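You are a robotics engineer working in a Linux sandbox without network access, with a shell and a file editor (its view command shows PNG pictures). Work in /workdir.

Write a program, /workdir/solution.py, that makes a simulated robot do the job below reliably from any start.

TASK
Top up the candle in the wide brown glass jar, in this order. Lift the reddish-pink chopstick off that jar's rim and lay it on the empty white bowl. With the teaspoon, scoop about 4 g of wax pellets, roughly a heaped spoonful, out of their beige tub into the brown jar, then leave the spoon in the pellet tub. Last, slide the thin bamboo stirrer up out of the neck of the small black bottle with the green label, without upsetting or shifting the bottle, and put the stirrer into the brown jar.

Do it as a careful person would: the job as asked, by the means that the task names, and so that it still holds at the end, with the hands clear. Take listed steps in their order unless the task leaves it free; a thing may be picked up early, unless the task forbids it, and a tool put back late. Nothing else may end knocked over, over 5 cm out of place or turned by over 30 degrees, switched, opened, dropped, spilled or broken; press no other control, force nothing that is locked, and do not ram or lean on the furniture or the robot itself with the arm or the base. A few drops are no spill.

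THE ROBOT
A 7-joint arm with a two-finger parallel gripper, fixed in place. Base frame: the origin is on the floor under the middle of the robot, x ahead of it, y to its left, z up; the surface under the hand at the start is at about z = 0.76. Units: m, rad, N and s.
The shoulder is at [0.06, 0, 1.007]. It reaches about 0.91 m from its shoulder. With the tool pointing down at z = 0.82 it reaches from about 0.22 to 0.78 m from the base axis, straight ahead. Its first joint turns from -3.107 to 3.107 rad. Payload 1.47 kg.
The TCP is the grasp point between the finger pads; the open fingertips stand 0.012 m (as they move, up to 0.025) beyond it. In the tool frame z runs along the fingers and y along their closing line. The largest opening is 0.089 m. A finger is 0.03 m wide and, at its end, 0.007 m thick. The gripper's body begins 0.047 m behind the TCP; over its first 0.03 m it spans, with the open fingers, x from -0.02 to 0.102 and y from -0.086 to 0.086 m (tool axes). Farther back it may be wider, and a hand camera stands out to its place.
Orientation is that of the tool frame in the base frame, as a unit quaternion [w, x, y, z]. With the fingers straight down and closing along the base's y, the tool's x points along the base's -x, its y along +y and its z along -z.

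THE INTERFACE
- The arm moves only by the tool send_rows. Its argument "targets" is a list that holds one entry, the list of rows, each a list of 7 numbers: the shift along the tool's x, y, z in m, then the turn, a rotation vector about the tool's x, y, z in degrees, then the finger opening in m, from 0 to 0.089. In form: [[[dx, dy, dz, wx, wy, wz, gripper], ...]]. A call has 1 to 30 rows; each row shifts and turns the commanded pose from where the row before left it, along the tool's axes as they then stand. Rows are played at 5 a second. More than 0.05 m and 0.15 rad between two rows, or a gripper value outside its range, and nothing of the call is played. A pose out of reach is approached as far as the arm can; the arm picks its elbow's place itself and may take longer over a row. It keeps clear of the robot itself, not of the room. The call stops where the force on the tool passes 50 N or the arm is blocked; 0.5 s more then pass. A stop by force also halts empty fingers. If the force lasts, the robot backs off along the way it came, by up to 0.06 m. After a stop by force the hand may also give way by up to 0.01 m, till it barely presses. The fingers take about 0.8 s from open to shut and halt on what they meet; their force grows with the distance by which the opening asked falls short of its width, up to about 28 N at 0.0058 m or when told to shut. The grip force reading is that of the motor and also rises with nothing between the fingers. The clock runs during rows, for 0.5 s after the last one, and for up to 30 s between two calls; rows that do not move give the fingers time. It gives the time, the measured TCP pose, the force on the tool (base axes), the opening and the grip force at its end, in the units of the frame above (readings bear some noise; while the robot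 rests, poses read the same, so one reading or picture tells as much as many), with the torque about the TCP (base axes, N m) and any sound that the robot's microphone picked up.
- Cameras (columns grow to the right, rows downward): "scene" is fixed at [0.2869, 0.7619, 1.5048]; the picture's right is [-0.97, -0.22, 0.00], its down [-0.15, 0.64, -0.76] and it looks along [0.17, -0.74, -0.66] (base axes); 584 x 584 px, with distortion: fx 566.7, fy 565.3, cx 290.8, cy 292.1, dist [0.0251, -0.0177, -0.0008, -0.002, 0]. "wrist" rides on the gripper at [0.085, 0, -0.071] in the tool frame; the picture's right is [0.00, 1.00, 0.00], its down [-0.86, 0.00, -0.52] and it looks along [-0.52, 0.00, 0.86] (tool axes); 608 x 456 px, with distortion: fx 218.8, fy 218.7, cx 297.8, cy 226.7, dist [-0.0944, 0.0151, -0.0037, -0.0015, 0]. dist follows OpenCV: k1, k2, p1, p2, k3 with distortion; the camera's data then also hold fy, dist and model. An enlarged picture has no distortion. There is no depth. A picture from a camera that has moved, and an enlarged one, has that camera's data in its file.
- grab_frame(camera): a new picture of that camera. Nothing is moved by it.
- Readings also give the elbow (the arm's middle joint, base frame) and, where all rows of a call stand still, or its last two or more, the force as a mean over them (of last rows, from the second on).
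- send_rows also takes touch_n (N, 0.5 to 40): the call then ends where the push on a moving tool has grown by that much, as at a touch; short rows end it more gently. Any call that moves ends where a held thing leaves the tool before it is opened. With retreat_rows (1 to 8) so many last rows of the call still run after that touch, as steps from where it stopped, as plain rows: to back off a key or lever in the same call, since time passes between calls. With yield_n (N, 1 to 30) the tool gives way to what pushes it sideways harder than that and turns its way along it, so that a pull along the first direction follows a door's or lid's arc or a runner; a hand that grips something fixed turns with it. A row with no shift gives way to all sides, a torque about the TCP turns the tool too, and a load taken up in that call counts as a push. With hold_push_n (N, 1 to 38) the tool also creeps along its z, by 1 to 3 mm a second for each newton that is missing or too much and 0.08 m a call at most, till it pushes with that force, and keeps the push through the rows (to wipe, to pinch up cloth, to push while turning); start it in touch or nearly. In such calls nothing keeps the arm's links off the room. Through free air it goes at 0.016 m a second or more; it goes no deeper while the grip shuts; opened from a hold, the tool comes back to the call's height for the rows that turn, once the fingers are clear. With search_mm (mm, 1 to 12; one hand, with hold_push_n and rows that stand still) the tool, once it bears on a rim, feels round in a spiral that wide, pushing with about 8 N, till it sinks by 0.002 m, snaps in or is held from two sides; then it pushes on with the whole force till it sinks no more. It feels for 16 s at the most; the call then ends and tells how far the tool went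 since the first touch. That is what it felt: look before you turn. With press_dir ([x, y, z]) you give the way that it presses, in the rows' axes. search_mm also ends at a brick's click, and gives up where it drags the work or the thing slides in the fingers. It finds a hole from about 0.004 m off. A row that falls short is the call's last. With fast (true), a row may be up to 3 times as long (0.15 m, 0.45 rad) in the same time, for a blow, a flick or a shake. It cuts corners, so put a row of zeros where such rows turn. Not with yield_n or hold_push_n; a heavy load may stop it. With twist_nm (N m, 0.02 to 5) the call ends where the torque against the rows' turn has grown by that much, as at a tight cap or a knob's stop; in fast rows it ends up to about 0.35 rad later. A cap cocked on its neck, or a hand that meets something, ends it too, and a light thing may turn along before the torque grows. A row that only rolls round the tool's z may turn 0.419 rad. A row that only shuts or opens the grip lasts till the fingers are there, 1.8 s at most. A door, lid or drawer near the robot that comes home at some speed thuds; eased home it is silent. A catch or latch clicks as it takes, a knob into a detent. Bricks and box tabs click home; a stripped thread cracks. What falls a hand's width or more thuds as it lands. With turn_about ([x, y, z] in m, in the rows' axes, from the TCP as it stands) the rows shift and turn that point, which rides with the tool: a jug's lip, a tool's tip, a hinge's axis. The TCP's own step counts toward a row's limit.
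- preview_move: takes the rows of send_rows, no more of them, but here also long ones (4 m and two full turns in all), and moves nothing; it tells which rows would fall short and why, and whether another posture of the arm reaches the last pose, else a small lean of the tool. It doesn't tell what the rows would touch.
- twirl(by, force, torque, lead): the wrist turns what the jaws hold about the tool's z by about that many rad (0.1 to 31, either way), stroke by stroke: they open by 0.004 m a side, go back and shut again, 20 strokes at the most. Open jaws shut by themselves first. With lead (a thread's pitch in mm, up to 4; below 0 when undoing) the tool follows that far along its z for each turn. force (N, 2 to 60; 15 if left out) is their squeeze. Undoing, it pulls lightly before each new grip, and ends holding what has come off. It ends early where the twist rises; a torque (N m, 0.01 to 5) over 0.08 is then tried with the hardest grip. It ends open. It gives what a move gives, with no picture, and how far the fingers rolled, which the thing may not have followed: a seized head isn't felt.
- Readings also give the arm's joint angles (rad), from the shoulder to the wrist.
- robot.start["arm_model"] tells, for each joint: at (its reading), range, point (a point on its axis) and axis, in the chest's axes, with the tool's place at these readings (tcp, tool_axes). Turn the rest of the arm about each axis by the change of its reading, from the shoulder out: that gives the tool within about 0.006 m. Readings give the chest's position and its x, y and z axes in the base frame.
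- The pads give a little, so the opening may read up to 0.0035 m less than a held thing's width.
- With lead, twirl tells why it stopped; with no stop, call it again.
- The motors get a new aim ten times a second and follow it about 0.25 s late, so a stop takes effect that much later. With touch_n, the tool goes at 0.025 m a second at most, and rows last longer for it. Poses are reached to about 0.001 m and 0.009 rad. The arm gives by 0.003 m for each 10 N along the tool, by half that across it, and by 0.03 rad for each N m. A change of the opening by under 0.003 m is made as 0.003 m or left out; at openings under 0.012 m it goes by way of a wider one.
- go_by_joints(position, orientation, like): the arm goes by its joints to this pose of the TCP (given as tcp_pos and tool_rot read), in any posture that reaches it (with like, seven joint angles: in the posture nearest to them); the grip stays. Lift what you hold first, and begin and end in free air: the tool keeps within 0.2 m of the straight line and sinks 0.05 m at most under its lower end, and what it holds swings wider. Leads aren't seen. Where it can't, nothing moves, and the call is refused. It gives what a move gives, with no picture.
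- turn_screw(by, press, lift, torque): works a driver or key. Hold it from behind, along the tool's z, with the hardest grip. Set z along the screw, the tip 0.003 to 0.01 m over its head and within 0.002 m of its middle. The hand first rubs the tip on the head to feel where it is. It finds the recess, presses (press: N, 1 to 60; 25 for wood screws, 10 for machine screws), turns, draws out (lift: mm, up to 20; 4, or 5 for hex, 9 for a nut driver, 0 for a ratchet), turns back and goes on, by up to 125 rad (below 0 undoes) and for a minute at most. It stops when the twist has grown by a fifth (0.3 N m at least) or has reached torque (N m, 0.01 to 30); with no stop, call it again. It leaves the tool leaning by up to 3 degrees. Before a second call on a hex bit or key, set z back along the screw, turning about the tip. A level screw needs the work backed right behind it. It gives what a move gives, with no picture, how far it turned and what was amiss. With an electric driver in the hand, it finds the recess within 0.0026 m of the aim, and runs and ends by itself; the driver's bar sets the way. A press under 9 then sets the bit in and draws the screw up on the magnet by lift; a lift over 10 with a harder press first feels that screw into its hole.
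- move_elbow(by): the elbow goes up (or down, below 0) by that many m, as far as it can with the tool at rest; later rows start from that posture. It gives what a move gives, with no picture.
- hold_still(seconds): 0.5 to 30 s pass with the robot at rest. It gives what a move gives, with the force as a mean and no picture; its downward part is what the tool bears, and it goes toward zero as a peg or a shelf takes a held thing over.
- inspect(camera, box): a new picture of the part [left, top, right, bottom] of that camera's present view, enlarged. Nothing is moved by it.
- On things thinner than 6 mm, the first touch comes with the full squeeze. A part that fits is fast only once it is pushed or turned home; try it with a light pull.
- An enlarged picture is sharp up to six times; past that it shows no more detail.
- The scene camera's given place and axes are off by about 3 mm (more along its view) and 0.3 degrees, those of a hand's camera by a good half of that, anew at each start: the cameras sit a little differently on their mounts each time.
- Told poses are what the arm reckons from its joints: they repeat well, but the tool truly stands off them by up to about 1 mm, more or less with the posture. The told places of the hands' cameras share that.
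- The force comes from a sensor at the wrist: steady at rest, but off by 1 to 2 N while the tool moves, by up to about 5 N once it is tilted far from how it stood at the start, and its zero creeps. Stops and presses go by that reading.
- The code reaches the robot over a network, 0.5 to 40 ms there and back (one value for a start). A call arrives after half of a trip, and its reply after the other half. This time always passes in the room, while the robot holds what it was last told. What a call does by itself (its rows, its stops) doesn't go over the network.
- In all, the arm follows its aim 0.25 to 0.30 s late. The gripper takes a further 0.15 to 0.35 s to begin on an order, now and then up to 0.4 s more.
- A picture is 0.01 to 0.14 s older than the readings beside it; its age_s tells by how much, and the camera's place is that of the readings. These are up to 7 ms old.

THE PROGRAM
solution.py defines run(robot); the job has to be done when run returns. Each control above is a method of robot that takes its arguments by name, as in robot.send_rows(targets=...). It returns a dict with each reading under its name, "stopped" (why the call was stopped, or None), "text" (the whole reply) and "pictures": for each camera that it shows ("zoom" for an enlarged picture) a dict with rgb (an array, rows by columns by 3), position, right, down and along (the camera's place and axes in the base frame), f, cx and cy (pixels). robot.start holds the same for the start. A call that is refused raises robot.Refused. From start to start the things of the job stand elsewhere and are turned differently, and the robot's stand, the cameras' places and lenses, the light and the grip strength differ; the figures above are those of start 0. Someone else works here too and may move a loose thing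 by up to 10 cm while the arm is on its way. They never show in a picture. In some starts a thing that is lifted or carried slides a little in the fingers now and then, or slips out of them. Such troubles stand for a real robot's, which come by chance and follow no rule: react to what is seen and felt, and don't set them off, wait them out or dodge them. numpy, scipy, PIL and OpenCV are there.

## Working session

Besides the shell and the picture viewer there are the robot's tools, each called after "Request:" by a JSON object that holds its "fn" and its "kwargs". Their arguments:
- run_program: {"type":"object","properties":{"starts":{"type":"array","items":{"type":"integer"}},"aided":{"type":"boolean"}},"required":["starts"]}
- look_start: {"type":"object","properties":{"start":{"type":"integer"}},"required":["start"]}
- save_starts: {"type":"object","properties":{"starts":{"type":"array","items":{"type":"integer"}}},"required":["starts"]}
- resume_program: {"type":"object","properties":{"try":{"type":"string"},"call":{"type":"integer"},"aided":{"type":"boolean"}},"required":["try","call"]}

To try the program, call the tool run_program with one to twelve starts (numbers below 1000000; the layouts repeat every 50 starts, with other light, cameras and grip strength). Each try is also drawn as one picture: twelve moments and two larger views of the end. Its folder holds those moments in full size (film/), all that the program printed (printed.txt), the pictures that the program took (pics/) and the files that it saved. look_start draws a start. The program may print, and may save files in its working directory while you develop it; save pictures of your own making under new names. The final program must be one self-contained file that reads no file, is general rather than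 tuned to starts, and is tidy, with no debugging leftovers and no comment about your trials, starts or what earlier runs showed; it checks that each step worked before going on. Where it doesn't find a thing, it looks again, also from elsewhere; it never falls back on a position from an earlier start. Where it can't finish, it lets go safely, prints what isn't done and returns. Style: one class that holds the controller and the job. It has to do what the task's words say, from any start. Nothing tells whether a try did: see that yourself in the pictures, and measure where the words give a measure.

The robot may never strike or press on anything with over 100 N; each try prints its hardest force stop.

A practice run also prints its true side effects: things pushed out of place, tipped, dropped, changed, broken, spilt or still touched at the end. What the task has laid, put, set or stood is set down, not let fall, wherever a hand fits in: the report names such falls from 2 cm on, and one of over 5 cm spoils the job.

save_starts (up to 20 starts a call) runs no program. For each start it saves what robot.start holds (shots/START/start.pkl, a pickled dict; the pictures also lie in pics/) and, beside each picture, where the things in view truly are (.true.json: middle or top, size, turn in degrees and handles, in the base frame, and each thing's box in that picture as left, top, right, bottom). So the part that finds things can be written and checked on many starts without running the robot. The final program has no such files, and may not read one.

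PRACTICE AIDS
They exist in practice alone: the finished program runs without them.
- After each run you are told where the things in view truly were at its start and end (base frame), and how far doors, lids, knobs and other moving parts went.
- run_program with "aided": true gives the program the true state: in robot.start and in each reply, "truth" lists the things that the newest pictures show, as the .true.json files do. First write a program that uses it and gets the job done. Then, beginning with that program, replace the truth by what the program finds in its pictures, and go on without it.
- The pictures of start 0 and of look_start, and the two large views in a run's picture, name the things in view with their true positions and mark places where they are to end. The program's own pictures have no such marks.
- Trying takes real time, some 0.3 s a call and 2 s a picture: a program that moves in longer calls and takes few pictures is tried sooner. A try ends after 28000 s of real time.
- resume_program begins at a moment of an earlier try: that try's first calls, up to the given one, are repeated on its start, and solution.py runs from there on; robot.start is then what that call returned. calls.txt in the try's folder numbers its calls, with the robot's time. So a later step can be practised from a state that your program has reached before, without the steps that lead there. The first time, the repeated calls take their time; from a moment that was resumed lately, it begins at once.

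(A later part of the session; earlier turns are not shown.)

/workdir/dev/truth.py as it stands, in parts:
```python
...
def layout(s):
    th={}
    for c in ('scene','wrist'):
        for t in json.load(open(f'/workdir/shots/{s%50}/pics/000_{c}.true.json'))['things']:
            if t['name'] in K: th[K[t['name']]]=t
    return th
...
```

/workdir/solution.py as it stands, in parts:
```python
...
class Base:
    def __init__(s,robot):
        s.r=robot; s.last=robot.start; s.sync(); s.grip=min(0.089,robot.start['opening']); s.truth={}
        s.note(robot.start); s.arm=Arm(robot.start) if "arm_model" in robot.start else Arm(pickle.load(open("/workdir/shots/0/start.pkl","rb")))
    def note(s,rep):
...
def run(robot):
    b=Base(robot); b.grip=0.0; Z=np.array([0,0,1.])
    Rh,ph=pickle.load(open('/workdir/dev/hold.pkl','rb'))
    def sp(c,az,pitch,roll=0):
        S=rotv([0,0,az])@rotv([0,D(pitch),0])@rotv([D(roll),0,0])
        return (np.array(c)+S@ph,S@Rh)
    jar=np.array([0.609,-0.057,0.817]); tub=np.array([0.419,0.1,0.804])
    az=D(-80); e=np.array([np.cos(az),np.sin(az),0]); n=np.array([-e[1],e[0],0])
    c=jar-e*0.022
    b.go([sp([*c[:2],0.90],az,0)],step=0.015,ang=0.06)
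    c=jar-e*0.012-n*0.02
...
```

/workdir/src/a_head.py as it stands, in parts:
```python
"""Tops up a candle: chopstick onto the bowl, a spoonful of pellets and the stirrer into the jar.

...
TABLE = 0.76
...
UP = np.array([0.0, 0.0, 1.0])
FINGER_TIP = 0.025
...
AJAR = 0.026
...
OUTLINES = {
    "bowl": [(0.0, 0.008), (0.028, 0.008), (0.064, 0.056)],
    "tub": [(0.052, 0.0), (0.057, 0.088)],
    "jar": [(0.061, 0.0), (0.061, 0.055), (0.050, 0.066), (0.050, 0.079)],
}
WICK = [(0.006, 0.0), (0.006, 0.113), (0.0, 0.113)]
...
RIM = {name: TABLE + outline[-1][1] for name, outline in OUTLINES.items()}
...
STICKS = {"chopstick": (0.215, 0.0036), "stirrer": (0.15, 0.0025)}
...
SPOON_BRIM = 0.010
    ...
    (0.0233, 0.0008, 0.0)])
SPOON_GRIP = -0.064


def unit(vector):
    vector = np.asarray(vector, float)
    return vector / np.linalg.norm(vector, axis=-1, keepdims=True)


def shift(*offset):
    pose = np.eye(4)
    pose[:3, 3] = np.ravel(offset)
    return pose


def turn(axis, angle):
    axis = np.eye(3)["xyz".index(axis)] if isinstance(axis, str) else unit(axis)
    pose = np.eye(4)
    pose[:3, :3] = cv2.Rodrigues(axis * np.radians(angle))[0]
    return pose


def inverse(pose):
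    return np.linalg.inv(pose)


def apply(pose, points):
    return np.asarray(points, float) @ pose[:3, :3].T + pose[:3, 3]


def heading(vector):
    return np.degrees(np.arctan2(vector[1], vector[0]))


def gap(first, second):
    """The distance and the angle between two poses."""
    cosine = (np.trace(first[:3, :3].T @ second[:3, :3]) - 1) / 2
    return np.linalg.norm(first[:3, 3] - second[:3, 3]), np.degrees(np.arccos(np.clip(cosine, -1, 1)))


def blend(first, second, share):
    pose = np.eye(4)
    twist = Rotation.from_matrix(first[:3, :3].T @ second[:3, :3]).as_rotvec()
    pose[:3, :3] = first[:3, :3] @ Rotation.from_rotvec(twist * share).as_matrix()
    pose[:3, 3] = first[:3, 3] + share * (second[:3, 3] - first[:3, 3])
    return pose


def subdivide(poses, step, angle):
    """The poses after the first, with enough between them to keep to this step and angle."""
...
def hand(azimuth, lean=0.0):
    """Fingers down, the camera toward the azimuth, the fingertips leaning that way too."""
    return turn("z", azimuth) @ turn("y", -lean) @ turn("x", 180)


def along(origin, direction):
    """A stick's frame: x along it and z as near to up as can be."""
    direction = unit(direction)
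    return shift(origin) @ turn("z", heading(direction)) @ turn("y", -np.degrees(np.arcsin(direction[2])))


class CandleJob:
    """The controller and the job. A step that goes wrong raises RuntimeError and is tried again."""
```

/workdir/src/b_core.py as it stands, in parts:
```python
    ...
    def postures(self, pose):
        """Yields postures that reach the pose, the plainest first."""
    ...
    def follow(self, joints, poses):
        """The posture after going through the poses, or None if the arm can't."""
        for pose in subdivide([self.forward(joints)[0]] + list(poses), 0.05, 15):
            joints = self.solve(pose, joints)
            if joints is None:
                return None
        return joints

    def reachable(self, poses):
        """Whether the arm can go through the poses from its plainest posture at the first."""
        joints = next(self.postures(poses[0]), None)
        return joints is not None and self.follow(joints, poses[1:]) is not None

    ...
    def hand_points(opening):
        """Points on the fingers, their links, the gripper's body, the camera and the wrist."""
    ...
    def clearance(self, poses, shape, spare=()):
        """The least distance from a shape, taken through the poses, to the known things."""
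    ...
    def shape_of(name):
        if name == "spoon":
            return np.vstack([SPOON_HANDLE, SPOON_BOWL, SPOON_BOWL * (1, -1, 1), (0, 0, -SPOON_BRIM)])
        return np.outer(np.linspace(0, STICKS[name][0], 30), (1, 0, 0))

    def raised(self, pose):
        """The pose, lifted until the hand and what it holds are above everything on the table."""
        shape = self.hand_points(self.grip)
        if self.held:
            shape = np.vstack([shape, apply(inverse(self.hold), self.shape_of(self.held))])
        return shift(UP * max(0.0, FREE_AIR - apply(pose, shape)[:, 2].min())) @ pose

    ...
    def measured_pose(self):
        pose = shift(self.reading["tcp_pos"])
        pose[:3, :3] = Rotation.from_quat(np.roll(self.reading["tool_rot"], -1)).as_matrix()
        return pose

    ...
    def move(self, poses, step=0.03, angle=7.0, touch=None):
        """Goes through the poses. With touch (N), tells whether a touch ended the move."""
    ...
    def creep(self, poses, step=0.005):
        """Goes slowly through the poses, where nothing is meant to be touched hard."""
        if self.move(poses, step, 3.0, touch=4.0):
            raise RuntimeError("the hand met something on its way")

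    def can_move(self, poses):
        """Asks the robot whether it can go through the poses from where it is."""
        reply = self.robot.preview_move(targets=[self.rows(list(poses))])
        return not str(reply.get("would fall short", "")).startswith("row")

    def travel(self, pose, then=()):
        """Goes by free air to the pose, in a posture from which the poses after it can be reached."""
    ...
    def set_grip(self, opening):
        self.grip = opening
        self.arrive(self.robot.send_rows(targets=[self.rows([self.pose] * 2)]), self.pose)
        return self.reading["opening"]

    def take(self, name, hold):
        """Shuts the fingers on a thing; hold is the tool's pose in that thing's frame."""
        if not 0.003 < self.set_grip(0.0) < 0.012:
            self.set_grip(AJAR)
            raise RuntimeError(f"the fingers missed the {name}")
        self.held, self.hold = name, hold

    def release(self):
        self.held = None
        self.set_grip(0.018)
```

```bash
cd /workdir; cat > src/d_job.py <<'E'
    # ---------------------------------------------------------------- sticks

    def stick_grasps(self, name, holds, spare=()):
        """Yields the holds that the hand can come in to, with the pose to come from."""
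        stick = self.sticks[name]
        for hold in holds:
            grasp = stick @ hold
            ready = grasp @ shift(0, 0, -0.06)
            room = self.clearance([ready, grasp], self.hand_points(AJAR), (name, "table", *spare))
            lowest = apply(grasp, self.hand_points(AJAR))[:, 2].min()
            if room > 0.006 and lowest > TABLE - 0.0005 and self.reachable([self.raised(ready), ready, grasp]):
                yield hold, ready

    def pick_stick(self, name, hold, ready, way_out):
        self.set_grip(AJAR)
        grasp = self.sticks[name] @ hold
        if not self.travel(ready, [grasp, *way_out]):
            raise RuntimeError(f"no posture reaches the {name}")
        self.confirm(name)
        self.creep([grasp @ shift(0, 0, -0.025)])
        self.confirm(name)
        self.creep([grasp], 0.003)
        self.take(name, hold)
        self.move(way_out[:-1], 0.004, 1.0)
        self.move(way_out[-1:], 0.015)
        self.check_hold()

    def chopstick_places(self, hold):
        """Yields ways of laying the chopstick across the bowl, as the tool's poses."""
        bowl = self.vessels["bowl"]
        middle = np.clip(hold[0, 3] - 0.085, 0.088, 0.127)
        rest = shift(*bowl, RIM["bowl"] + STICKS["chopstick"][1])
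        options = []
        for azimuth, spin in product(range(0, 360, 15), range(-75, 76, 15)):
            stick = rest @ turn("z", azimuth) @ shift(-middle, 0, 0) @ turn("x", spin)
            pose = stick @ hold
            tilt = gap(pose, hand(heading(pose[:3, 0])))[1]
            if tilt < 50:
                options.append((tilt + 0.25 * gap(pose, self.pose)[1], len(options), stick))
        for _, _, stick in sorted(options):
            pose, over = stick @ hold, shift(UP * 0.07)
            if (self.clearance([stick], self.shape_of("chopstick"), ("bowl", "chopstick")) > 0.03
                    and self.clearance([over @ pose, pose], self.hand_points(0.018), ("chopstick",)) > 0.004
                    and self.reachable([over @ pose, pose])):
                yield pose

    def pick_chopstick(self):
        stick = self.sticks["chopstick"]
        spots = (0.178, 0.19, 0.037) if stick[2, 3] > TABLE + 0.02 else (0.178, 0.037, 0.16, 0.055)
        options = sorted(product(spots, (0, 15, -15, 30, -30, 42, -42), (0, 15, 30), (0, 1)),
                         key=lambda o: abs(o[1]) + 1.2 * o[2] + 25 * spots.index(o[0]) + 100 * o[3])
        holds = []
        for spot, spin, lean, away in options:
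            depth = np.clip(TABLE + FINGER_TIP - apply(stick, (spot, 0, 0))[2], 0.015, 0.022)
            holds.append(shift(spot, 0, 0) @ turn("x", spin)
                         @ hand(180 * ((spot > 0.1) != away), lean) @ shift(0, 0, -depth))
        for hold, ready in self.stick_grasps("chopstick", holds):
            if next(self.chopstick_places(hold), None) is not None:
                grasp = stick @ hold
                lift = max(0.03, TABLE + 0.135 - stick[2, 3])
                if self.reachable([grasp, shift(UP * lift) @ grasp]):
                    way_out = [shift(UP * height) @ grasp for height in (0.012, lift)]
                    return self.pick_stick("chopstick", hold, ready, way_out)
        raise RuntimeError("the chopstick can't be reached")

    def carry(self, options):
        """Takes what is held to the first of these lists of poses that the arm can go through."""
        for poses in options:
            level = shift(UP * max(0.0, self.pose[2, 3] - poses[0][2, 3])) @ poses[0]
            if self.follow(self.joints(), [level, *poses]) is not None and self.can_move([level, *poses]):
                self.move([level, poses[0]], 0.02, 5.0)
                return poses
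            if self.travel(poses[0], poses[1:]):
                return poses
        raise RuntimeError(f"there is no way to take the {self.held} there")

    def lay_chopstick(self):
        for _ in range(5):
            poses = self.carry([shift(UP * 0.07) @ pose, pose] for pose in self.chopstick_places(self.hold))
            if self.has_slid() or self.has_moved("bowl"):
                continue
            self.creep([shift(UP * 0.015) @ poses[-1]])
            if self.has_slid() or self.has_moved("bowl"):
                self.move(poses[:1])
                continue
            self.move([shift(UP * -0.0015) @ poses[-1]], 0.0015, touch=0.8)
            self.sticks["chopstick"] = self.pose @ inverse(self.hold)
            self.release()
            self.move([self.pose @ shift(0, 0, -0.03)], 0.006)
            return
        raise RuntimeError("the chopstick couldn't be lined up with the bowl")

    def chopstick_on_bowl(self):
        ends = apply(self.sticks["chopstick"], self.shape_of("chopstick")[[0, -1]])
        bowl = apply(inverse(self.sticks["chopstick"]), (*self.vessels["bowl"], RIM["bowl"]))
        return abs(bowl[1]) < 0.04 and 0.055 < bowl[0] < 0.16 and np.abs(ends[:, 2] - RIM["bowl"]).max() < 0.015

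    def move_chopstick(self):
        if not self.held:
            for name in ("bowl", "jar", "chopstick"):
                self.find(name)
            if self.chopstick_on_bowl():
                return
            self.pick_chopstick()
        self.lay_chopstick()
        self.find("bowl")
        self.find("chopstick")
        if not self.chopstick_on_bowl():
            raise RuntimeError("the chopstick doesn't lie on the bowl")

    # ---------------------------------------------------------------- the spoon

    def pick_spoon(self):
        self.set_grip(AJAR)
        for lean in (5, 0, 10, 15, -5):
            heel = 0.016 * np.sin(np.radians(abs(lean)))
            hold = shift(SPOON_GRIP, 0, heel - SPOON_BRIM) @ hand(0, lean) @ shift(0, 0, -FINGER_TIP)
            grasp = self.spoon @ hold
            ready = shift(UP * 0.07) @ grasp
            if (self.clearance([ready, grasp], self.hand_points(AJAR), ("table",)) > 0.004
                    and self.travel(ready, [grasp])):
                break
        else:
            raise RuntimeError("the spoon can't be reached")
        self.confirm("spoon")
        self.creep([shift(UP * 0.012) @ self.spoon @ hold])
        self.confirm("spoon")
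        grasp = self.spoon @ hold
        self.move([shift(UP * 0.006) @ grasp], 0.004)
        if not self.move([shift(UP * -0.006) @ grasp], 0.0015, touch=2.0):
            raise RuntimeError("the fingers didn't find the table")
        self.move([shift(UP * 0.0005) @ self.pose])
        self.take("spoon", shift(UP * 0.0005) @ hold)
        self.move([shift(UP * 0.01) @ self.pose], 0.004)
        self.move([shift(UP * 0.11) @ self.pose], 0.02)
        self.check_hold()

    def in_tub(self, azimuth, stations):
        """The spoon's poses at stations (forward of the tub's middle, over its rim, pitch)."""
        tub = shift(*self.vessels["tub"], RIM["tub"]) @ turn("z", azimuth)
        return [tub @ shift(ahead, 0, height) @ turn("y", pitch) for ahead, height, pitch in stations]

    def over_jar(self, azimuth, swing, side):
        """The spoon's poses for tipping it out over the jar's middle, clear above the wick."""
        middle = shift(*self.vessels["jar"], TABLE + WICK[-1][1] + 0.019)
        stations = ((0, 0, 0), (0.1, 25, 0), (0.4, 45, 20), (0.75, 55, 50), (1, 58, 80))
        return [middle @ turn("z", azimuth + share * swing) @ turn("y", pitch) @ turn("x", side * roll)
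                @ shift(-0.008, 0, 0) for share, pitch, roll in stations]

    def holding(self, poses):
        return [pose @ self.hold for pose in poses]

    def spoon_routes(self):
        """Yields (azimuth in the tub, way of tipping) that suit the arm, the easiest first."""
        outward = self.outward(self.vessels["jar"])
        tips = [(outward - side * off, -side * swing, side)
                for off, swing, side in product((0, 25, 50, 75), (0, 30, 60), (1, -1))]
        options = sorted(product(tips, (0, 25, -25, 50, -50, 80, -80, 110, -110, 140, -140)),
                         key=lambda o: abs(o[1]) + abs(o[0][1]) + 1.5 * abs(abs(o[0][0] + o[0][1] - outward) - 55))
        shape, good = self.hand_points(0.008), {}
        for tip, change in options:
            azimuth = tip[0] + change
            pour, scoop = self.holding(self.over_jar(*tip)), self.holding(self.in_tub(azimuth, SCOOP))
            if tip not in good:
                good[tip] = self.clearance(pour, shape) > 0.012 and self.reachable(pour)
            if good[tip] and self.clearance(scoop, shape, ("tub",)) > 0.012 and self.reachable(scoop + pour):
                yield azimuth, tip

    def move_spoon(self, poses, step, angle):
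        self.move(self.holding(subdivide([self.pose @ inverse(self.hold)] + poses, step, angle)))

    def glide(self, goal):
        """Takes the spoon to a pose, starting and stopping softly."""
        start = self.pose @ inverse(self.hold)
        distance, angle = gap(start, goal)
        shares = np.linspace(0, 1, int(np.clip(max(distance / 0.008, angle / 2.5), 6, 30)) + 1)[1:]
        self.move(self.holding([blend(start, goal, s * s * (3 - 2 * s)) for s in shares]), 0.045, 8.4)

    def scoop(self):
        """Fills the spoon; returns the way of tipping it that the arm can reach from here."""
        for _ in range(6):
            for azimuth, tip in self.spoon_routes():
                route = self.holding(self.in_tub(azimuth, SCOOP) + self.over_jar(*tip))
                if self.travel(route[0], route[1:]):
                    break
            else:
                raise RuntimeError("there is no way from the tub to the jar")
            if self.has_slid() or self.has_moved("tub"):
                continue
            stations = self.in_tub(azimuth, SCOOP)
            self.move_spoon(stations[1:2], 0.012, 5.0)
            self.move_spoon(stations[2:], 0.004, 2.5)
            if self.spoon_load() > 0.5:
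                return tip
        raise RuntimeError("the spoon didn't fill")

    def pour(self, tip):
        for _ in range(5):
            self.glide(self.over_jar(*tip)[0])
            if not (self.has_slid() or self.has_moved("jar")):
                break
        stations = self.over_jar(*tip)
        self.move_spoon(stations[1:], 0.01, 3.0)
        self.poured = True
        self.robot.hold_still(seconds=1.0)
        self.move_spoon(stations[-2::-1], 0.02, 7.0)
        if self.spoon_load() > 0.3:
            raise RuntimeError("the pellets stayed in the spoon")

    def add_pellets(self):
        if not self.held:
            for name in ("jar", "tub", "spoon"):
                self.find(name)
            self.pick_spoon()
        self.pour(self.scoop())

    def leave_spoon(self):
        now = heading((self.pose @ inverse(self.hold))[:3, 0])
        for _ in range(5):
            routes = (self.holding(self.in_tub(now + change, REST))
                      for change in sorted(range(-165, 181, 15), key=abs))
            poses = self.carry(route for route in routes if self.reachable(route)
                               and self.clearance(route, self.hand_points(0.018), ("tub",)) > 0.01)
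            if self.has_slid() or self.has_moved("tub"):
                continue
            self.move(poses[1:2], 0.012, 5.0)
            self.move(poses[2:], 0.003, 2.0, touch=2.0)
            self.release()
            self.move([self.pose @ shift(0, 0, -0.06)], 0.008)
            self.find("tub")
            return
        raise RuntimeError("the spoon couldn't be lined up with the tub")

    # ---------------------------------------------------------------- the stirrer

    def stirrer_places(self, hold):
        """Yields ways of standing the stirrer in the jar, beside the wick and leaning toward the rim."""
        jar = shift(*self.vessels["jar"], TABLE + 0.006)
        outward = self.outward(self.vessels["jar"])
        options = []
        for rise, azimuth, side, spin in product((48, 53, 58), range(0, 360, 20), (1, -1), range(0, 360, 20)):
            stick = (jar @ turn("z", azimuth) @ shift(-0.042, side * 0.016, 0)
                     @ turn("y", -rise) @ turn("x", spin))
            axes = (stick @ hold)[:3, :3]
            wish = (turn("z", outward) @ hand(0, 40))[:3, :3]
            if axes[2, 2] < -0.3 and axes[2, 0] > -0.2:
                options.append((2.0 * rise + gap(stick @ hold, turn("z", outward) @ hand(0, 40))[1],
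                                len(options), stick))
        for _, _, stick in sorted(options):
            above = shift(UP * 0.025) @ stick @ shift(0.10, 0, 0)
            poses = [above @ hold, stick @ shift(0.10, 0, 0) @ hold, stick @ hold]
            if (self.clearance(poses, self.hand_points(0.018), ("stirrer",)) > 0.007
                    and self.reachable(poses)):
                yield poses

    def pick_stirrer(self):
        """Grips the stirrer a little more upright than it leans, which frees it from the neck."""
        leaning = self.sticks["stirrer"]
        direction = leaning[:3, 0]
        stick = along(leaning[:3, 3], unit(direction + 0.25 * (UP - direction)))
        wish = turn("z", self.outward(stick[:3, 3])) @ hand(0, 35)
        holds = [shift(0.132, 0, 0) @ turn("x", spin) @ hand(0, -lean) @ shift(0, 0, -0.012)
                 for spin, lean in product(range(0, 360, 10), (55, 45, 35, 25))]
        holds = sorted(holds, key=lambda hold: gap(stick @ hold, wish)[1])[:60]
        shown = inverse(leaning) @ stick
        for hold, ready in self.stick_grasps("stirrer", [shown @ hold for hold in holds]):
            grasp = leaning @ hold
            out = shift(stick[:3, 0] * 0.07) @ grasp
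            way_out = [out, shift(UP * 0.06) @ out]
            if self.reachable([grasp, *way_out]) and next(self.stirrer_places(inverse(shown) @ hold), None):
                self.pick_stick("stirrer", hold, ready, way_out)
                return
        raise RuntimeError("the stirrer can't be reached")

    def put_stirrer(self):
        for _ in range(5):
            poses = self.carry(self.stirrer_places(self.hold))
            if self.has_slid() or self.has_moved("jar"):
                continue
            self.creep(poses[1:2])
            self.move(poses[2:], 0.004, touch=1.0)
            self.sticks["stirrer"] = self.pose @ inverse(self.hold)
            self.release()
            self.robot.hold_still(seconds=0.5)
            self.move([self.pose @ shift(0, 0, -0.05)], 0.006)
            return
        raise RuntimeError("the stirrer couldn't be lined up with the jar")

    def move_stirrer(self):
        if not self.held:
            self.find("jar")
            self.find("stirrer")
            self.pick_stirrer()
        self.put_stirrer()
        self.find("jar")

    # ---------------------------------------------------------------- the job

    def back_off(self):
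        if not self.held:
            self.set_grip(AJAR)
        self.move([self.pose @ shift(0, 0, -0.05)], 0.01)

    def run(self):
        steps = [("lay the chopstick on the bowl", self.move_chopstick),
                 ("spoon the pellets into the jar", self.add_pellets),
                 ("leave the spoon in the tub", self.leave_spoon),
                 ("put the stirrer into the jar", self.move_stirrer)]
        for index, (task, step) in enumerate(steps):
            for _ in range(4):
                try:
                    step()
                    break
                except (RuntimeError, self.robot.Refused) as trouble:
                    print(f"Trying to {task}: {trouble}.")
                    self.back_off()
            else:
                print("Not done: " + "; ".join(task for task, _ in steps[index:]) + ".")
                return
        print("The job is done.")

E
cat > src/c_see.py <<'E'
    def load_cameras(self, start):
        pass

    def view_of(self, point, height):
        """Brings the hand camera straight over a point."""
        outward = self.outward(point)
        options = sorted(product(range(-150, 151, 30), (28, 12)), key=lambda o: abs(o[0]) - o[1])
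        for change, lean in options:
            pose = shift(point + UP * height) @ hand(outward + change, lean) @ shift(-0.085, 0, 0.071)
            joints = next(self.postures(pose), None)
            if joints is not None and joints[3] < 2.85 and self.travel(pose):
                return
        raise RuntimeError("there is no place to look from")

E
cat >> src/a_head.py <<'E'
E
python3 - <<'E'
p='/workdir/src/a_head.py'; s=open(p).read()
s=s.replace("SPOON_GRIP = -0.064\n","""SPOON_GRIP = -0.064

# The spoon's ways in the tub, as (forward of its middle, over its rim, pitch).
SCOOP = [(-0.005, 0.045, 0), (-0.008, 0.010, 45), (-0.008, -0.018, 45), (0.004, -0.035, 43),
         (0.020, -0.035, 34), (0.021, -0.026, 28), (0.020, -0.015, 21), (0.016, 0.000, 12),
         (0.008, 0.018, 0), (0.000, 0.045, 0)]
REST = [(0.0, 0.045, 0), (0.004, 0.010, 32), (0.008, -0.015, 32), (0.022, -0.029, 28)]
""")
open(p,'w').write(s)
E
cat > dev/aided.py <<'E'

import json, time
NAMES={'amber candle jar':'jar','bamboo stirrer':'stirrer','oil bottle':'bottle','rosewood chopstick':'chopstick','teaspoon':'spoon','wax pellet tub':'tub','weighing bowl':'bowl'}
class Spy:
    """logs calls and truth"""
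    def __init__(s,robot):
        s.r=robot; s.start=robot.start; s.Refused=robot.Refused; s.truth={}; s.log=open('log.jsonl','w'); s.n=0; s.tag=''; s.job=None; s.note('start',robot.start)
    def note(s,what,rep):
        for t in rep.get('truth') or []:
            if t['name'] in NAMES:
                n=NAMES[t['name']]; old=s.truth.get(n); s.truth[n]=t
                held=s.job.held if s.job else None
                if old and n!=held and np.linalg.norm(np.subtract(old['centre'],t['centre']))>0.004:
                    print(f"   [{s.n}] MOVED {n} {old['centre']} {old['yaw']} -> {t['centre']} {t['yaw']} tilt {t['tilt']} tcp {rep.get('tcp_pos')}")
        pics={k:{a:(b.tolist() if hasattr(b,'tolist') else b) for a,b in p.items() if a!='rgb'} for k,p in (rep.get('pictures') or {}).items()}
        s.log.write(json.dumps(dict(n=s.n,what=what,tag=s.tag,held=s.job.held if s.job else None,truth=s.truth,pics=pics,**{k:rep.get(k) for k in ('time_s','tcp_pos','tool_rot','opening','stopped','joint angles','contact_force')}))+'\n'); s.log.flush()
        for k,p in (rep.get('pictures') or {}).items():
            if what!='start': cv2.imwrite(f'v{s.n:03d}_{k}.png',p['rgb'][...,::-1])
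    def __getattr__(s,a):
        def f(**kw):
            s.n+=1
            try: rep=getattr(s.r,a)(**kw)
            except s.r.Refused as e:
                print(f'   [{s.n}] {a} refused: {e}'); raise
            if rep.get('stopped') and 'as was asked' not in rep['stopped']: print(f'   [{s.n}] stopped: {rep["stopped"][:90]}')
            if a=='preview_move' and 'would fall short' in rep: print(f'   [{s.n}] preview: {rep["text"][:200]}')
            s.note(a,rep); return rep
        return f
E
cat > dev/stub.py <<'E'
class Aided(CandleJob):
    def true(self,name,near=None):
        t=self.robot.truth[name]; c=np.array(t['centre'])
        if name in OUTLINES or name=='bottle': return c[:2]
        if name=='spoon': return shift(c[0],c[1],TABLE+SPOON_BRIM)@turn('z',t['yaw'])@shift(0.047,0,0)
        L=STICKS[name][0]; best=None
        for s in (1,-1):
            d=turn('z',t['yaw'])[:3,:3]@np.array([np.cos(np.radians(t['tilt'])),0,s*np.sin(np.radians(t['tilt']))])
            if name=='stirrer':
                d=d*np.sign(d[2]); st=along(c-d*L/2,d)
                cost=np.linalg.norm(apply(st,(0.057,0,0))[:2]-self.true('bottle')) if near is None else -d@near[:3,0]
                if near is None: cost=-(d[:2]@(c[:2]-self.true('bottle')))
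            else:
                st=along(c-d*L/2,d); cost=0 if near is None else -d@near[:3,0]
            if best is None or cost<best[0]: best=(cost,st)
        return best[1]
    def snap(self,tag):
        self.robot.tag=tag; self.robot.grab_frame(camera='wrist'); self.robot.tag=''
    def store(self,name):
        v=self.true(name)
        if name in OUTLINES: self.vessels[name]=v
        elif name=='spoon': self.spoon=v
        else: self.sticks[name]=v
        if name=='stirrer': self.bottle=self.true('bottle')
    def find(self,name):
        if name not in self.robot.truth: self.robot.grab_frame(camera='scene')
        if name!='chopstick':
            c=np.array(self.robot.truth[name]['centre']); c[2]=TABLE
            if name=='stirrer': c[:2]-=unit(c[:2]-self.shoulder[:2])*0.12
            self.view_of(c,0.345); self.snap('find '+name)
        self.store(name)
    def confirm(self,name):
        self.snap('confirm '+name)
        old=self.spoon if name=='spoon' else self.sticks[name]
        if gap(old,self.true(name))[0]>0.004: raise RuntimeError(f'the {name} was moved')
    def has_moved(self,name):
        old=self.vessels[name]; self.store(name)
        return np.linalg.norm(old-self.vessels[name])>0.003
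    def check_hold(self): self.has_slid()
    def has_slid(self):
        self.snap('hold '+self.held)
        t=self.robot.truth[self.held]; P=self.measured_pose()
        mid={'spoon':(-0.047,0,-0.003)}.get(self.held) or (STICKS[self.held][0]/2,0,0)
        want=apply(inverse(self.hold),mid); got=apply(inverse(P),t['centre'])
        tilt=abs(np.degrees(np.arcsin((P@inverse(self.hold))[2,0])))
        print(f"   [{self.robot.n}] hold {self.held}: off {np.round((got-want)*1000,1)} tilt {t['tilt']} vs {tilt:.0f} op {self.reading['opening']}")
        return False
    def spoon_load(self):
        self.robot.tag='load'; self.robot.inspect(camera='wrist',box=[218,20,378,180]); self.robot.tag=''
        return 0.0 if self.poured else 1.0
def run(robot):
    spy=Spy(robot); job=Aided(spy); spy.job=job
    job.run(); print('cpu',time.process_time())
E
cat > dev/build.sh <<'E'
#!/bin/bash
cd /workdir; cat src/a_head.py src/b_core.py src/c_see.py src/d_job.py "$@" > solution.py; python3 -m py_compile solution.py
E
chmod +x dev/build.sh; dev/build.sh dev/aided.py dev/stub.py
cat > dev/fake.py <<'E'
# offline dry run of the planners with a kinematic fake robot
import sys,time,io,contextlib,os
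sys.path.insert(0,'/workdir/dev'); from truth import *
src=''.join(open('/workdir/'+f).read() for f in ('src/a_head.py','src/b_core.py','src/c_see.py','src/d_job.py'))
exec(src)
def dry(s):
    st=start(s); L=layout(s); j=CandleJob(type('R',(),{'start':st})())
    j.vessels={k:np.array(L[k]['centre'][:2]) for k in OUTLINES}; j.bottle=np.array(L['bottle']['centre'][:2])
    t=L['chopstick']; d=turn('z',t['yaw'])[:3,0]; j.sticks['chopstick']=along(t['centre']-d*0.1075,d)
    t=L['stirrer']; d=turn('z',t['yaw'])[:3,:3]@[-np.cos(np.radians(79)),0,np.sin(np.radians(79))]; j.sticks['stirrer']=along(t['centre']-d*0.075,d)
    out=[f'{s:2d}']; tilt=lambda p: round(np.degrees(np.arccos(-p[2,2])))
    def pick(name,hold,ready,way): j.hold=hold; j.pose=way[-1]; j.held=name; out.append(f'{name} s{hold[0,3]:.3f} tilt{tilt(ready)}')
    j.pick_stick=pick
    try:
        t0=time.time(); j.pick_chopstick(); p=next(j.chopstick_places(j.hold)); out.append(f'lay tilt{tilt(p)} rot{gap(p,j.pose)[1]:.0f} t{time.time()-t0:.1f}|'); j.sticks['chopstick']=p@inverse(j.hold); j.held=None
        sp=L['spoon']; j.spoon=shift(*sp['centre'][:2],0.77)@turn('z',sp['yaw'])@shift(0.047,0,0)
        j.hold=shift(SPOON_GRIP,0,0.0014-SPOON_BRIM)@hand(0,5)@shift(0,0,-FINGER_TIP); g=j.spoon@j.hold
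        qs=[q for q in j.postures(j.raised(g)) if j.follow(q,[g]) is not None]
        out.append(f"spoon n{len(qs)} clr{j.clearance([shift(UP*0.07)@g,g],j.hand_points(AJAR),('table',))*1000:.0f}")
        t0=time.time(); az,tip=next(j.spoon_routes()); o=j.outward(j.vessels['jar'])
        out.append(f"az{az-tip[0]:.0f} tip{tip[0]-o:.0f},{tip[1]},{tip[2]} t{time.time()-t0:.1f}|")
        t0=time.time(); j.pick_stirrer(); p=next(j.stirrer_places(j.hold)); out.append(f"put tilt{tilt(p[-1])} rise{np.degrees(np.arcsin((p[-1]@inverse(j.hold))[2,0])):.0f} t{time.time()-t0:.1f}")
    except (RuntimeError,StopIteration) as e: out.append('FAIL '+repr(e))
    print(*out,flush=True)
    return j
for s in map(int,sys.argv[1:]): j=dry(s)
print('scoop clr',[round(j.clearance(j.holding(j.in_tub(0,SCOOP[k:k+2])),j.hand_points(0.008),('jar','bowl'))*1000,1) for k in range(9)]) if 0 else None
E
OMP_NUM_THREADS=1 timeout 550 python3 dev/fake.py 0 1 3 7 15 20 26 28 33 34 36 42
```

```text
 0 chopstick s0.178 tilt0 lay tilt0 rot43 t0.1| spoon n5 clr151 az0 tip-50,0,1 t0.0| stirrer s0.142 tilt40 put tilt70 rise48 t0.6
 1 chopstick s0.178 tilt15 lay tilt0 rot15 t0.4| spoon n5 clr174 FAIL StopIteration()
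 3 chopstick s0.178 tilt0 lay tilt0 rot2 t0.1| spoon n4 clr68 az0 tip50,0,-1 t0.0| stirrer s0.142 tilt37 put tilt70 rise48 t0.6
 7 chopstick s0.178 tilt0 lay tilt15 rot15 t1.2| spoon n1 clr137 az0 tip-50,0,1 t0.0| stirrer s0.142 tilt36 put tilt51 rise48 t0.6
15 chopstick s0.178 tilt15 lay tilt0 rot31 t0.3| spoon n3 clr81 FAIL StopIteration()
20 chopstick s0.178 tilt0 lay tilt0 rot72 t1.2| spoon n4 clr342 az0 tip50,0,-1 t0.0| stirrer s0.142 tilt40 put tilt70 rise48 t0.6
26 chopstick s0.178 tilt15 lay tilt30 rot23 t3.1| spoon n5 clr257 FAIL StopIteration()
28 chopstick s0.178 tilt0 lay tilt0 rot42 t0.6| spoon n3 clr14 az0 tip-50,0,1 t0.0| stirrer s0.142 tilt36 put tilt51 rise48 t0.6
33 chopstick s0.178 tilt0 lay tilt30 rot30 t3.0| spoon n4 clr237 az0 tip75,0,-1 t0.0| stirrer s0.142 tilt37 put tilt70 rise48 t0.6
34 chopstick s0.178 tilt0 lay tilt0 rot43 t0.8| spoon n4 clr118 az0 tip-50,0,1 t0.0| stirrer s0.142 tilt37 put tilt70 rise48 t0.6
36 chopstick s0.178 tilt0 lay tilt0 rot13 t0.2| spoon n3 clr137 az0 tip-50,0,1 t0.0| stirrer s0.142 tilt37 put tilt70 rise48 t0.6
42 chopstick s0.178 tilt15 lay tilt0 rot44 t1.0| spoon n4 clr328 FAIL StopIteration()
```

```bash
cd /workdir; ls; ls dev src runs; cat src/a_head.py
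```

```text
__pycache__
dev
pics
runs
shots
solution.py
src
start0
dev:
aided.py
base.py
build.sh
e1.py
e2.py
e3.py
e4.py
e5.py
e6.py
fake.py
hold.pkl
kin.py
m1.png
m2.png
mont.py
stub.py
summ.py
t1.py
t2.py
t3.py
tools.py
truth.py

runs:
004_start0
005_start0
006_start0
007_start0
008_start0
009_start0

src:
a_head.py
b_core.py
c_see.py
d_job.py
"""Tops up a candle: chopstick onto the bowl, a spoonful of pellets and the stirrer into the jar.

Poses are 4 x 4 matrices in the base frame, lengths are in m and angles in degrees.
"""

from itertools import product

import cv2
import numpy as np
from scipy import ndimage, optimize, signal
from scipy.spatial.transform import Rotation

TABLE = 0.76
FREE_AIR = TABLE + 0.21
UP = np.array([0.0, 0.0, 1.0])

FINGER_TIP = 0.025
WIDE_OPEN = 0.089
AJAR = 0.026

# Round things as (radius, height) outlines; a vessel's outline ends at its rim.
OUTLINES = {
    "bowl": [(0.0, 0.008), (0.028, 0.008), (0.064, 0.056)],
    "tub": [(0.052, 0.0), (0.057, 0.088)],
    "jar": [(0.061, 0.0), (0.061, 0.055), (0.050, 0.066), (0.050, 0.079)],
}
WICK = [(0.006, 0.0), (0.006, 0.113), (0.0, 0.113)]
BOTTLE = [(0.013, 0.0), (0.013, 0.06)]
RIM = {name: TABLE + outline[-1][1] for name, outline in OUTLINES.items()}

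# Sticks as (length, radius).
STICKS = {"chopstick": (0.215, 0.0036), "stirrer": (0.15, 0.0025)}

# The spoon as (along, half width, height) from the middle of its bowl's brim, lying on the table.
SPOON_BRIM = 0.010
SPOON_HANDLE = np.array([
    (-0.117, 0.0010, -0.0075), (-0.115, 0.0034, -0.0078), (-0.110, 0.0046, -0.0082),
    (-0.097, 0.0046, -0.0078), (-0.087, 0.0042, -0.0060), (-0.077, 0.0038, -0.0037),
    (-0.057, 0.0028, -0.0005), (-0.040, 0.0022, 0.0024), (-0.030, 0.0022, 0.0030),
    (-0.025, 0.0027, 0.0022)])
SPOON_BOWL = np.array([
    (-0.0225, 0.0036, 0.0015), (-0.0190, 0.0075, 0.0008), (-0.0140, 0.0112, 0.0),
    (-0.0080, 0.0137, -0.0005), (0.0, 0.0146, -0.0007), (0.0070, 0.0135, -0.0007),
    (0.0130, 0.0110, -0.0005), (0.0190, 0.0072, 0.0), (0.0225, 0.0036, 0.0),
    (0.0233, 0.0008, 0.0)])
SPOON_GRIP = -0.064

# The spoon's ways in the tub, as (forward of its middle, over its rim, pitch).
SCOOP = [(-0.005, 0.045, 0), (-0.008, 0.010, 45), (-0.008, -0.018, 45), (0.004, -0.035, 43),
         (0.020, -0.035, 34), (0.021, -0.026, 28), (0.020, -0.015, 21), (0.016, 0.000, 12),
         (0.008, 0.018, 0), (0.000, 0.045, 0)]
REST = [(0.0, 0.045, 0), (0.004, 0.010, 32), (0.008, -0.015, 32), (0.022, -0.029, 28)]


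def unit(vector):
    vector = np.asarray(vector, float)
    return vector / np.linalg.norm(vector, axis=-1, keepdims=True)


def shift(*offset):
    pose = np.eye(4)
    pose[:3, 3] = np.ravel(offset)
    return pose


def turn(axis, angle):
    axis = np.eye(3)["xyz".index(axis)] if isinstance(axis, str) else unit(axis)
    pose = np.eye(4)
    pose[:3, :3] = cv2.Rodrigues(axis * np.radians(angle))[0]
    return pose


def inverse(pose):
    return np.linalg.inv(pose)


def apply(pose, points):
    return np.asarray(points, float) @ pose[:3, :3].T + pose[:3, 3]


def heading(vector):
    return np.degrees(np.arctan2(vector[1], vector[0]))


def gap(first, second):
    """The distance and the angle between two poses."""
    cosine = (np.trace(first[:3, :3].T @ second[:3, :3]) - 1) / 2
    return np.linalg.norm(first[:3, 3] - second[:3, 3]), np.degrees(np.arccos(np.clip(cosine, -1, 1)))


def blend(first, second, share):
    pose = np.eye(4)
    twist = Rotation.from_matrix(first[:3, :3].T @ second[:3, :3]).as_rotvec()
    pose[:3, :3] = first[:3, :3] @ Rotation.from_rotvec(twist * share).as_matrix()
    pose[:3, 3] = first[:3, 3] + share * (second[:3, 3] - first[:3, 3])
    return pose


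def subdivide(poses, step, angle):
    """The poses after the first, with enough between them to keep to this step and angle."""
    path = []
    for first, second in zip(poses, poses[1:]):
        distance, rotation = gap(first, second)
        count = max(1, int(np.ceil(max(distance / step, rotation / angle))))
        path += [blend(first, second, k / count) for k in range(1, count)] + [second]
    return path


def hand(azimuth, lean=0.0):
    """Fingers down, the camera toward the azimuth, the fingertips leaning that way too."""
    return turn("z", azimuth) @ turn("y", -lean) @ turn("x", 180)


def along(origin, direction):
    """A stick's frame: x along it and z as near to up as can be."""
    direction = unit(direction)
    return shift(origin) @ turn("z", heading(direction)) @ turn("y", -np.degrees(np.arcsin(direction[2])))


class CandleJob:
    """The controller and the job. A step that goes wrong raises RuntimeError and is tried again."""
```

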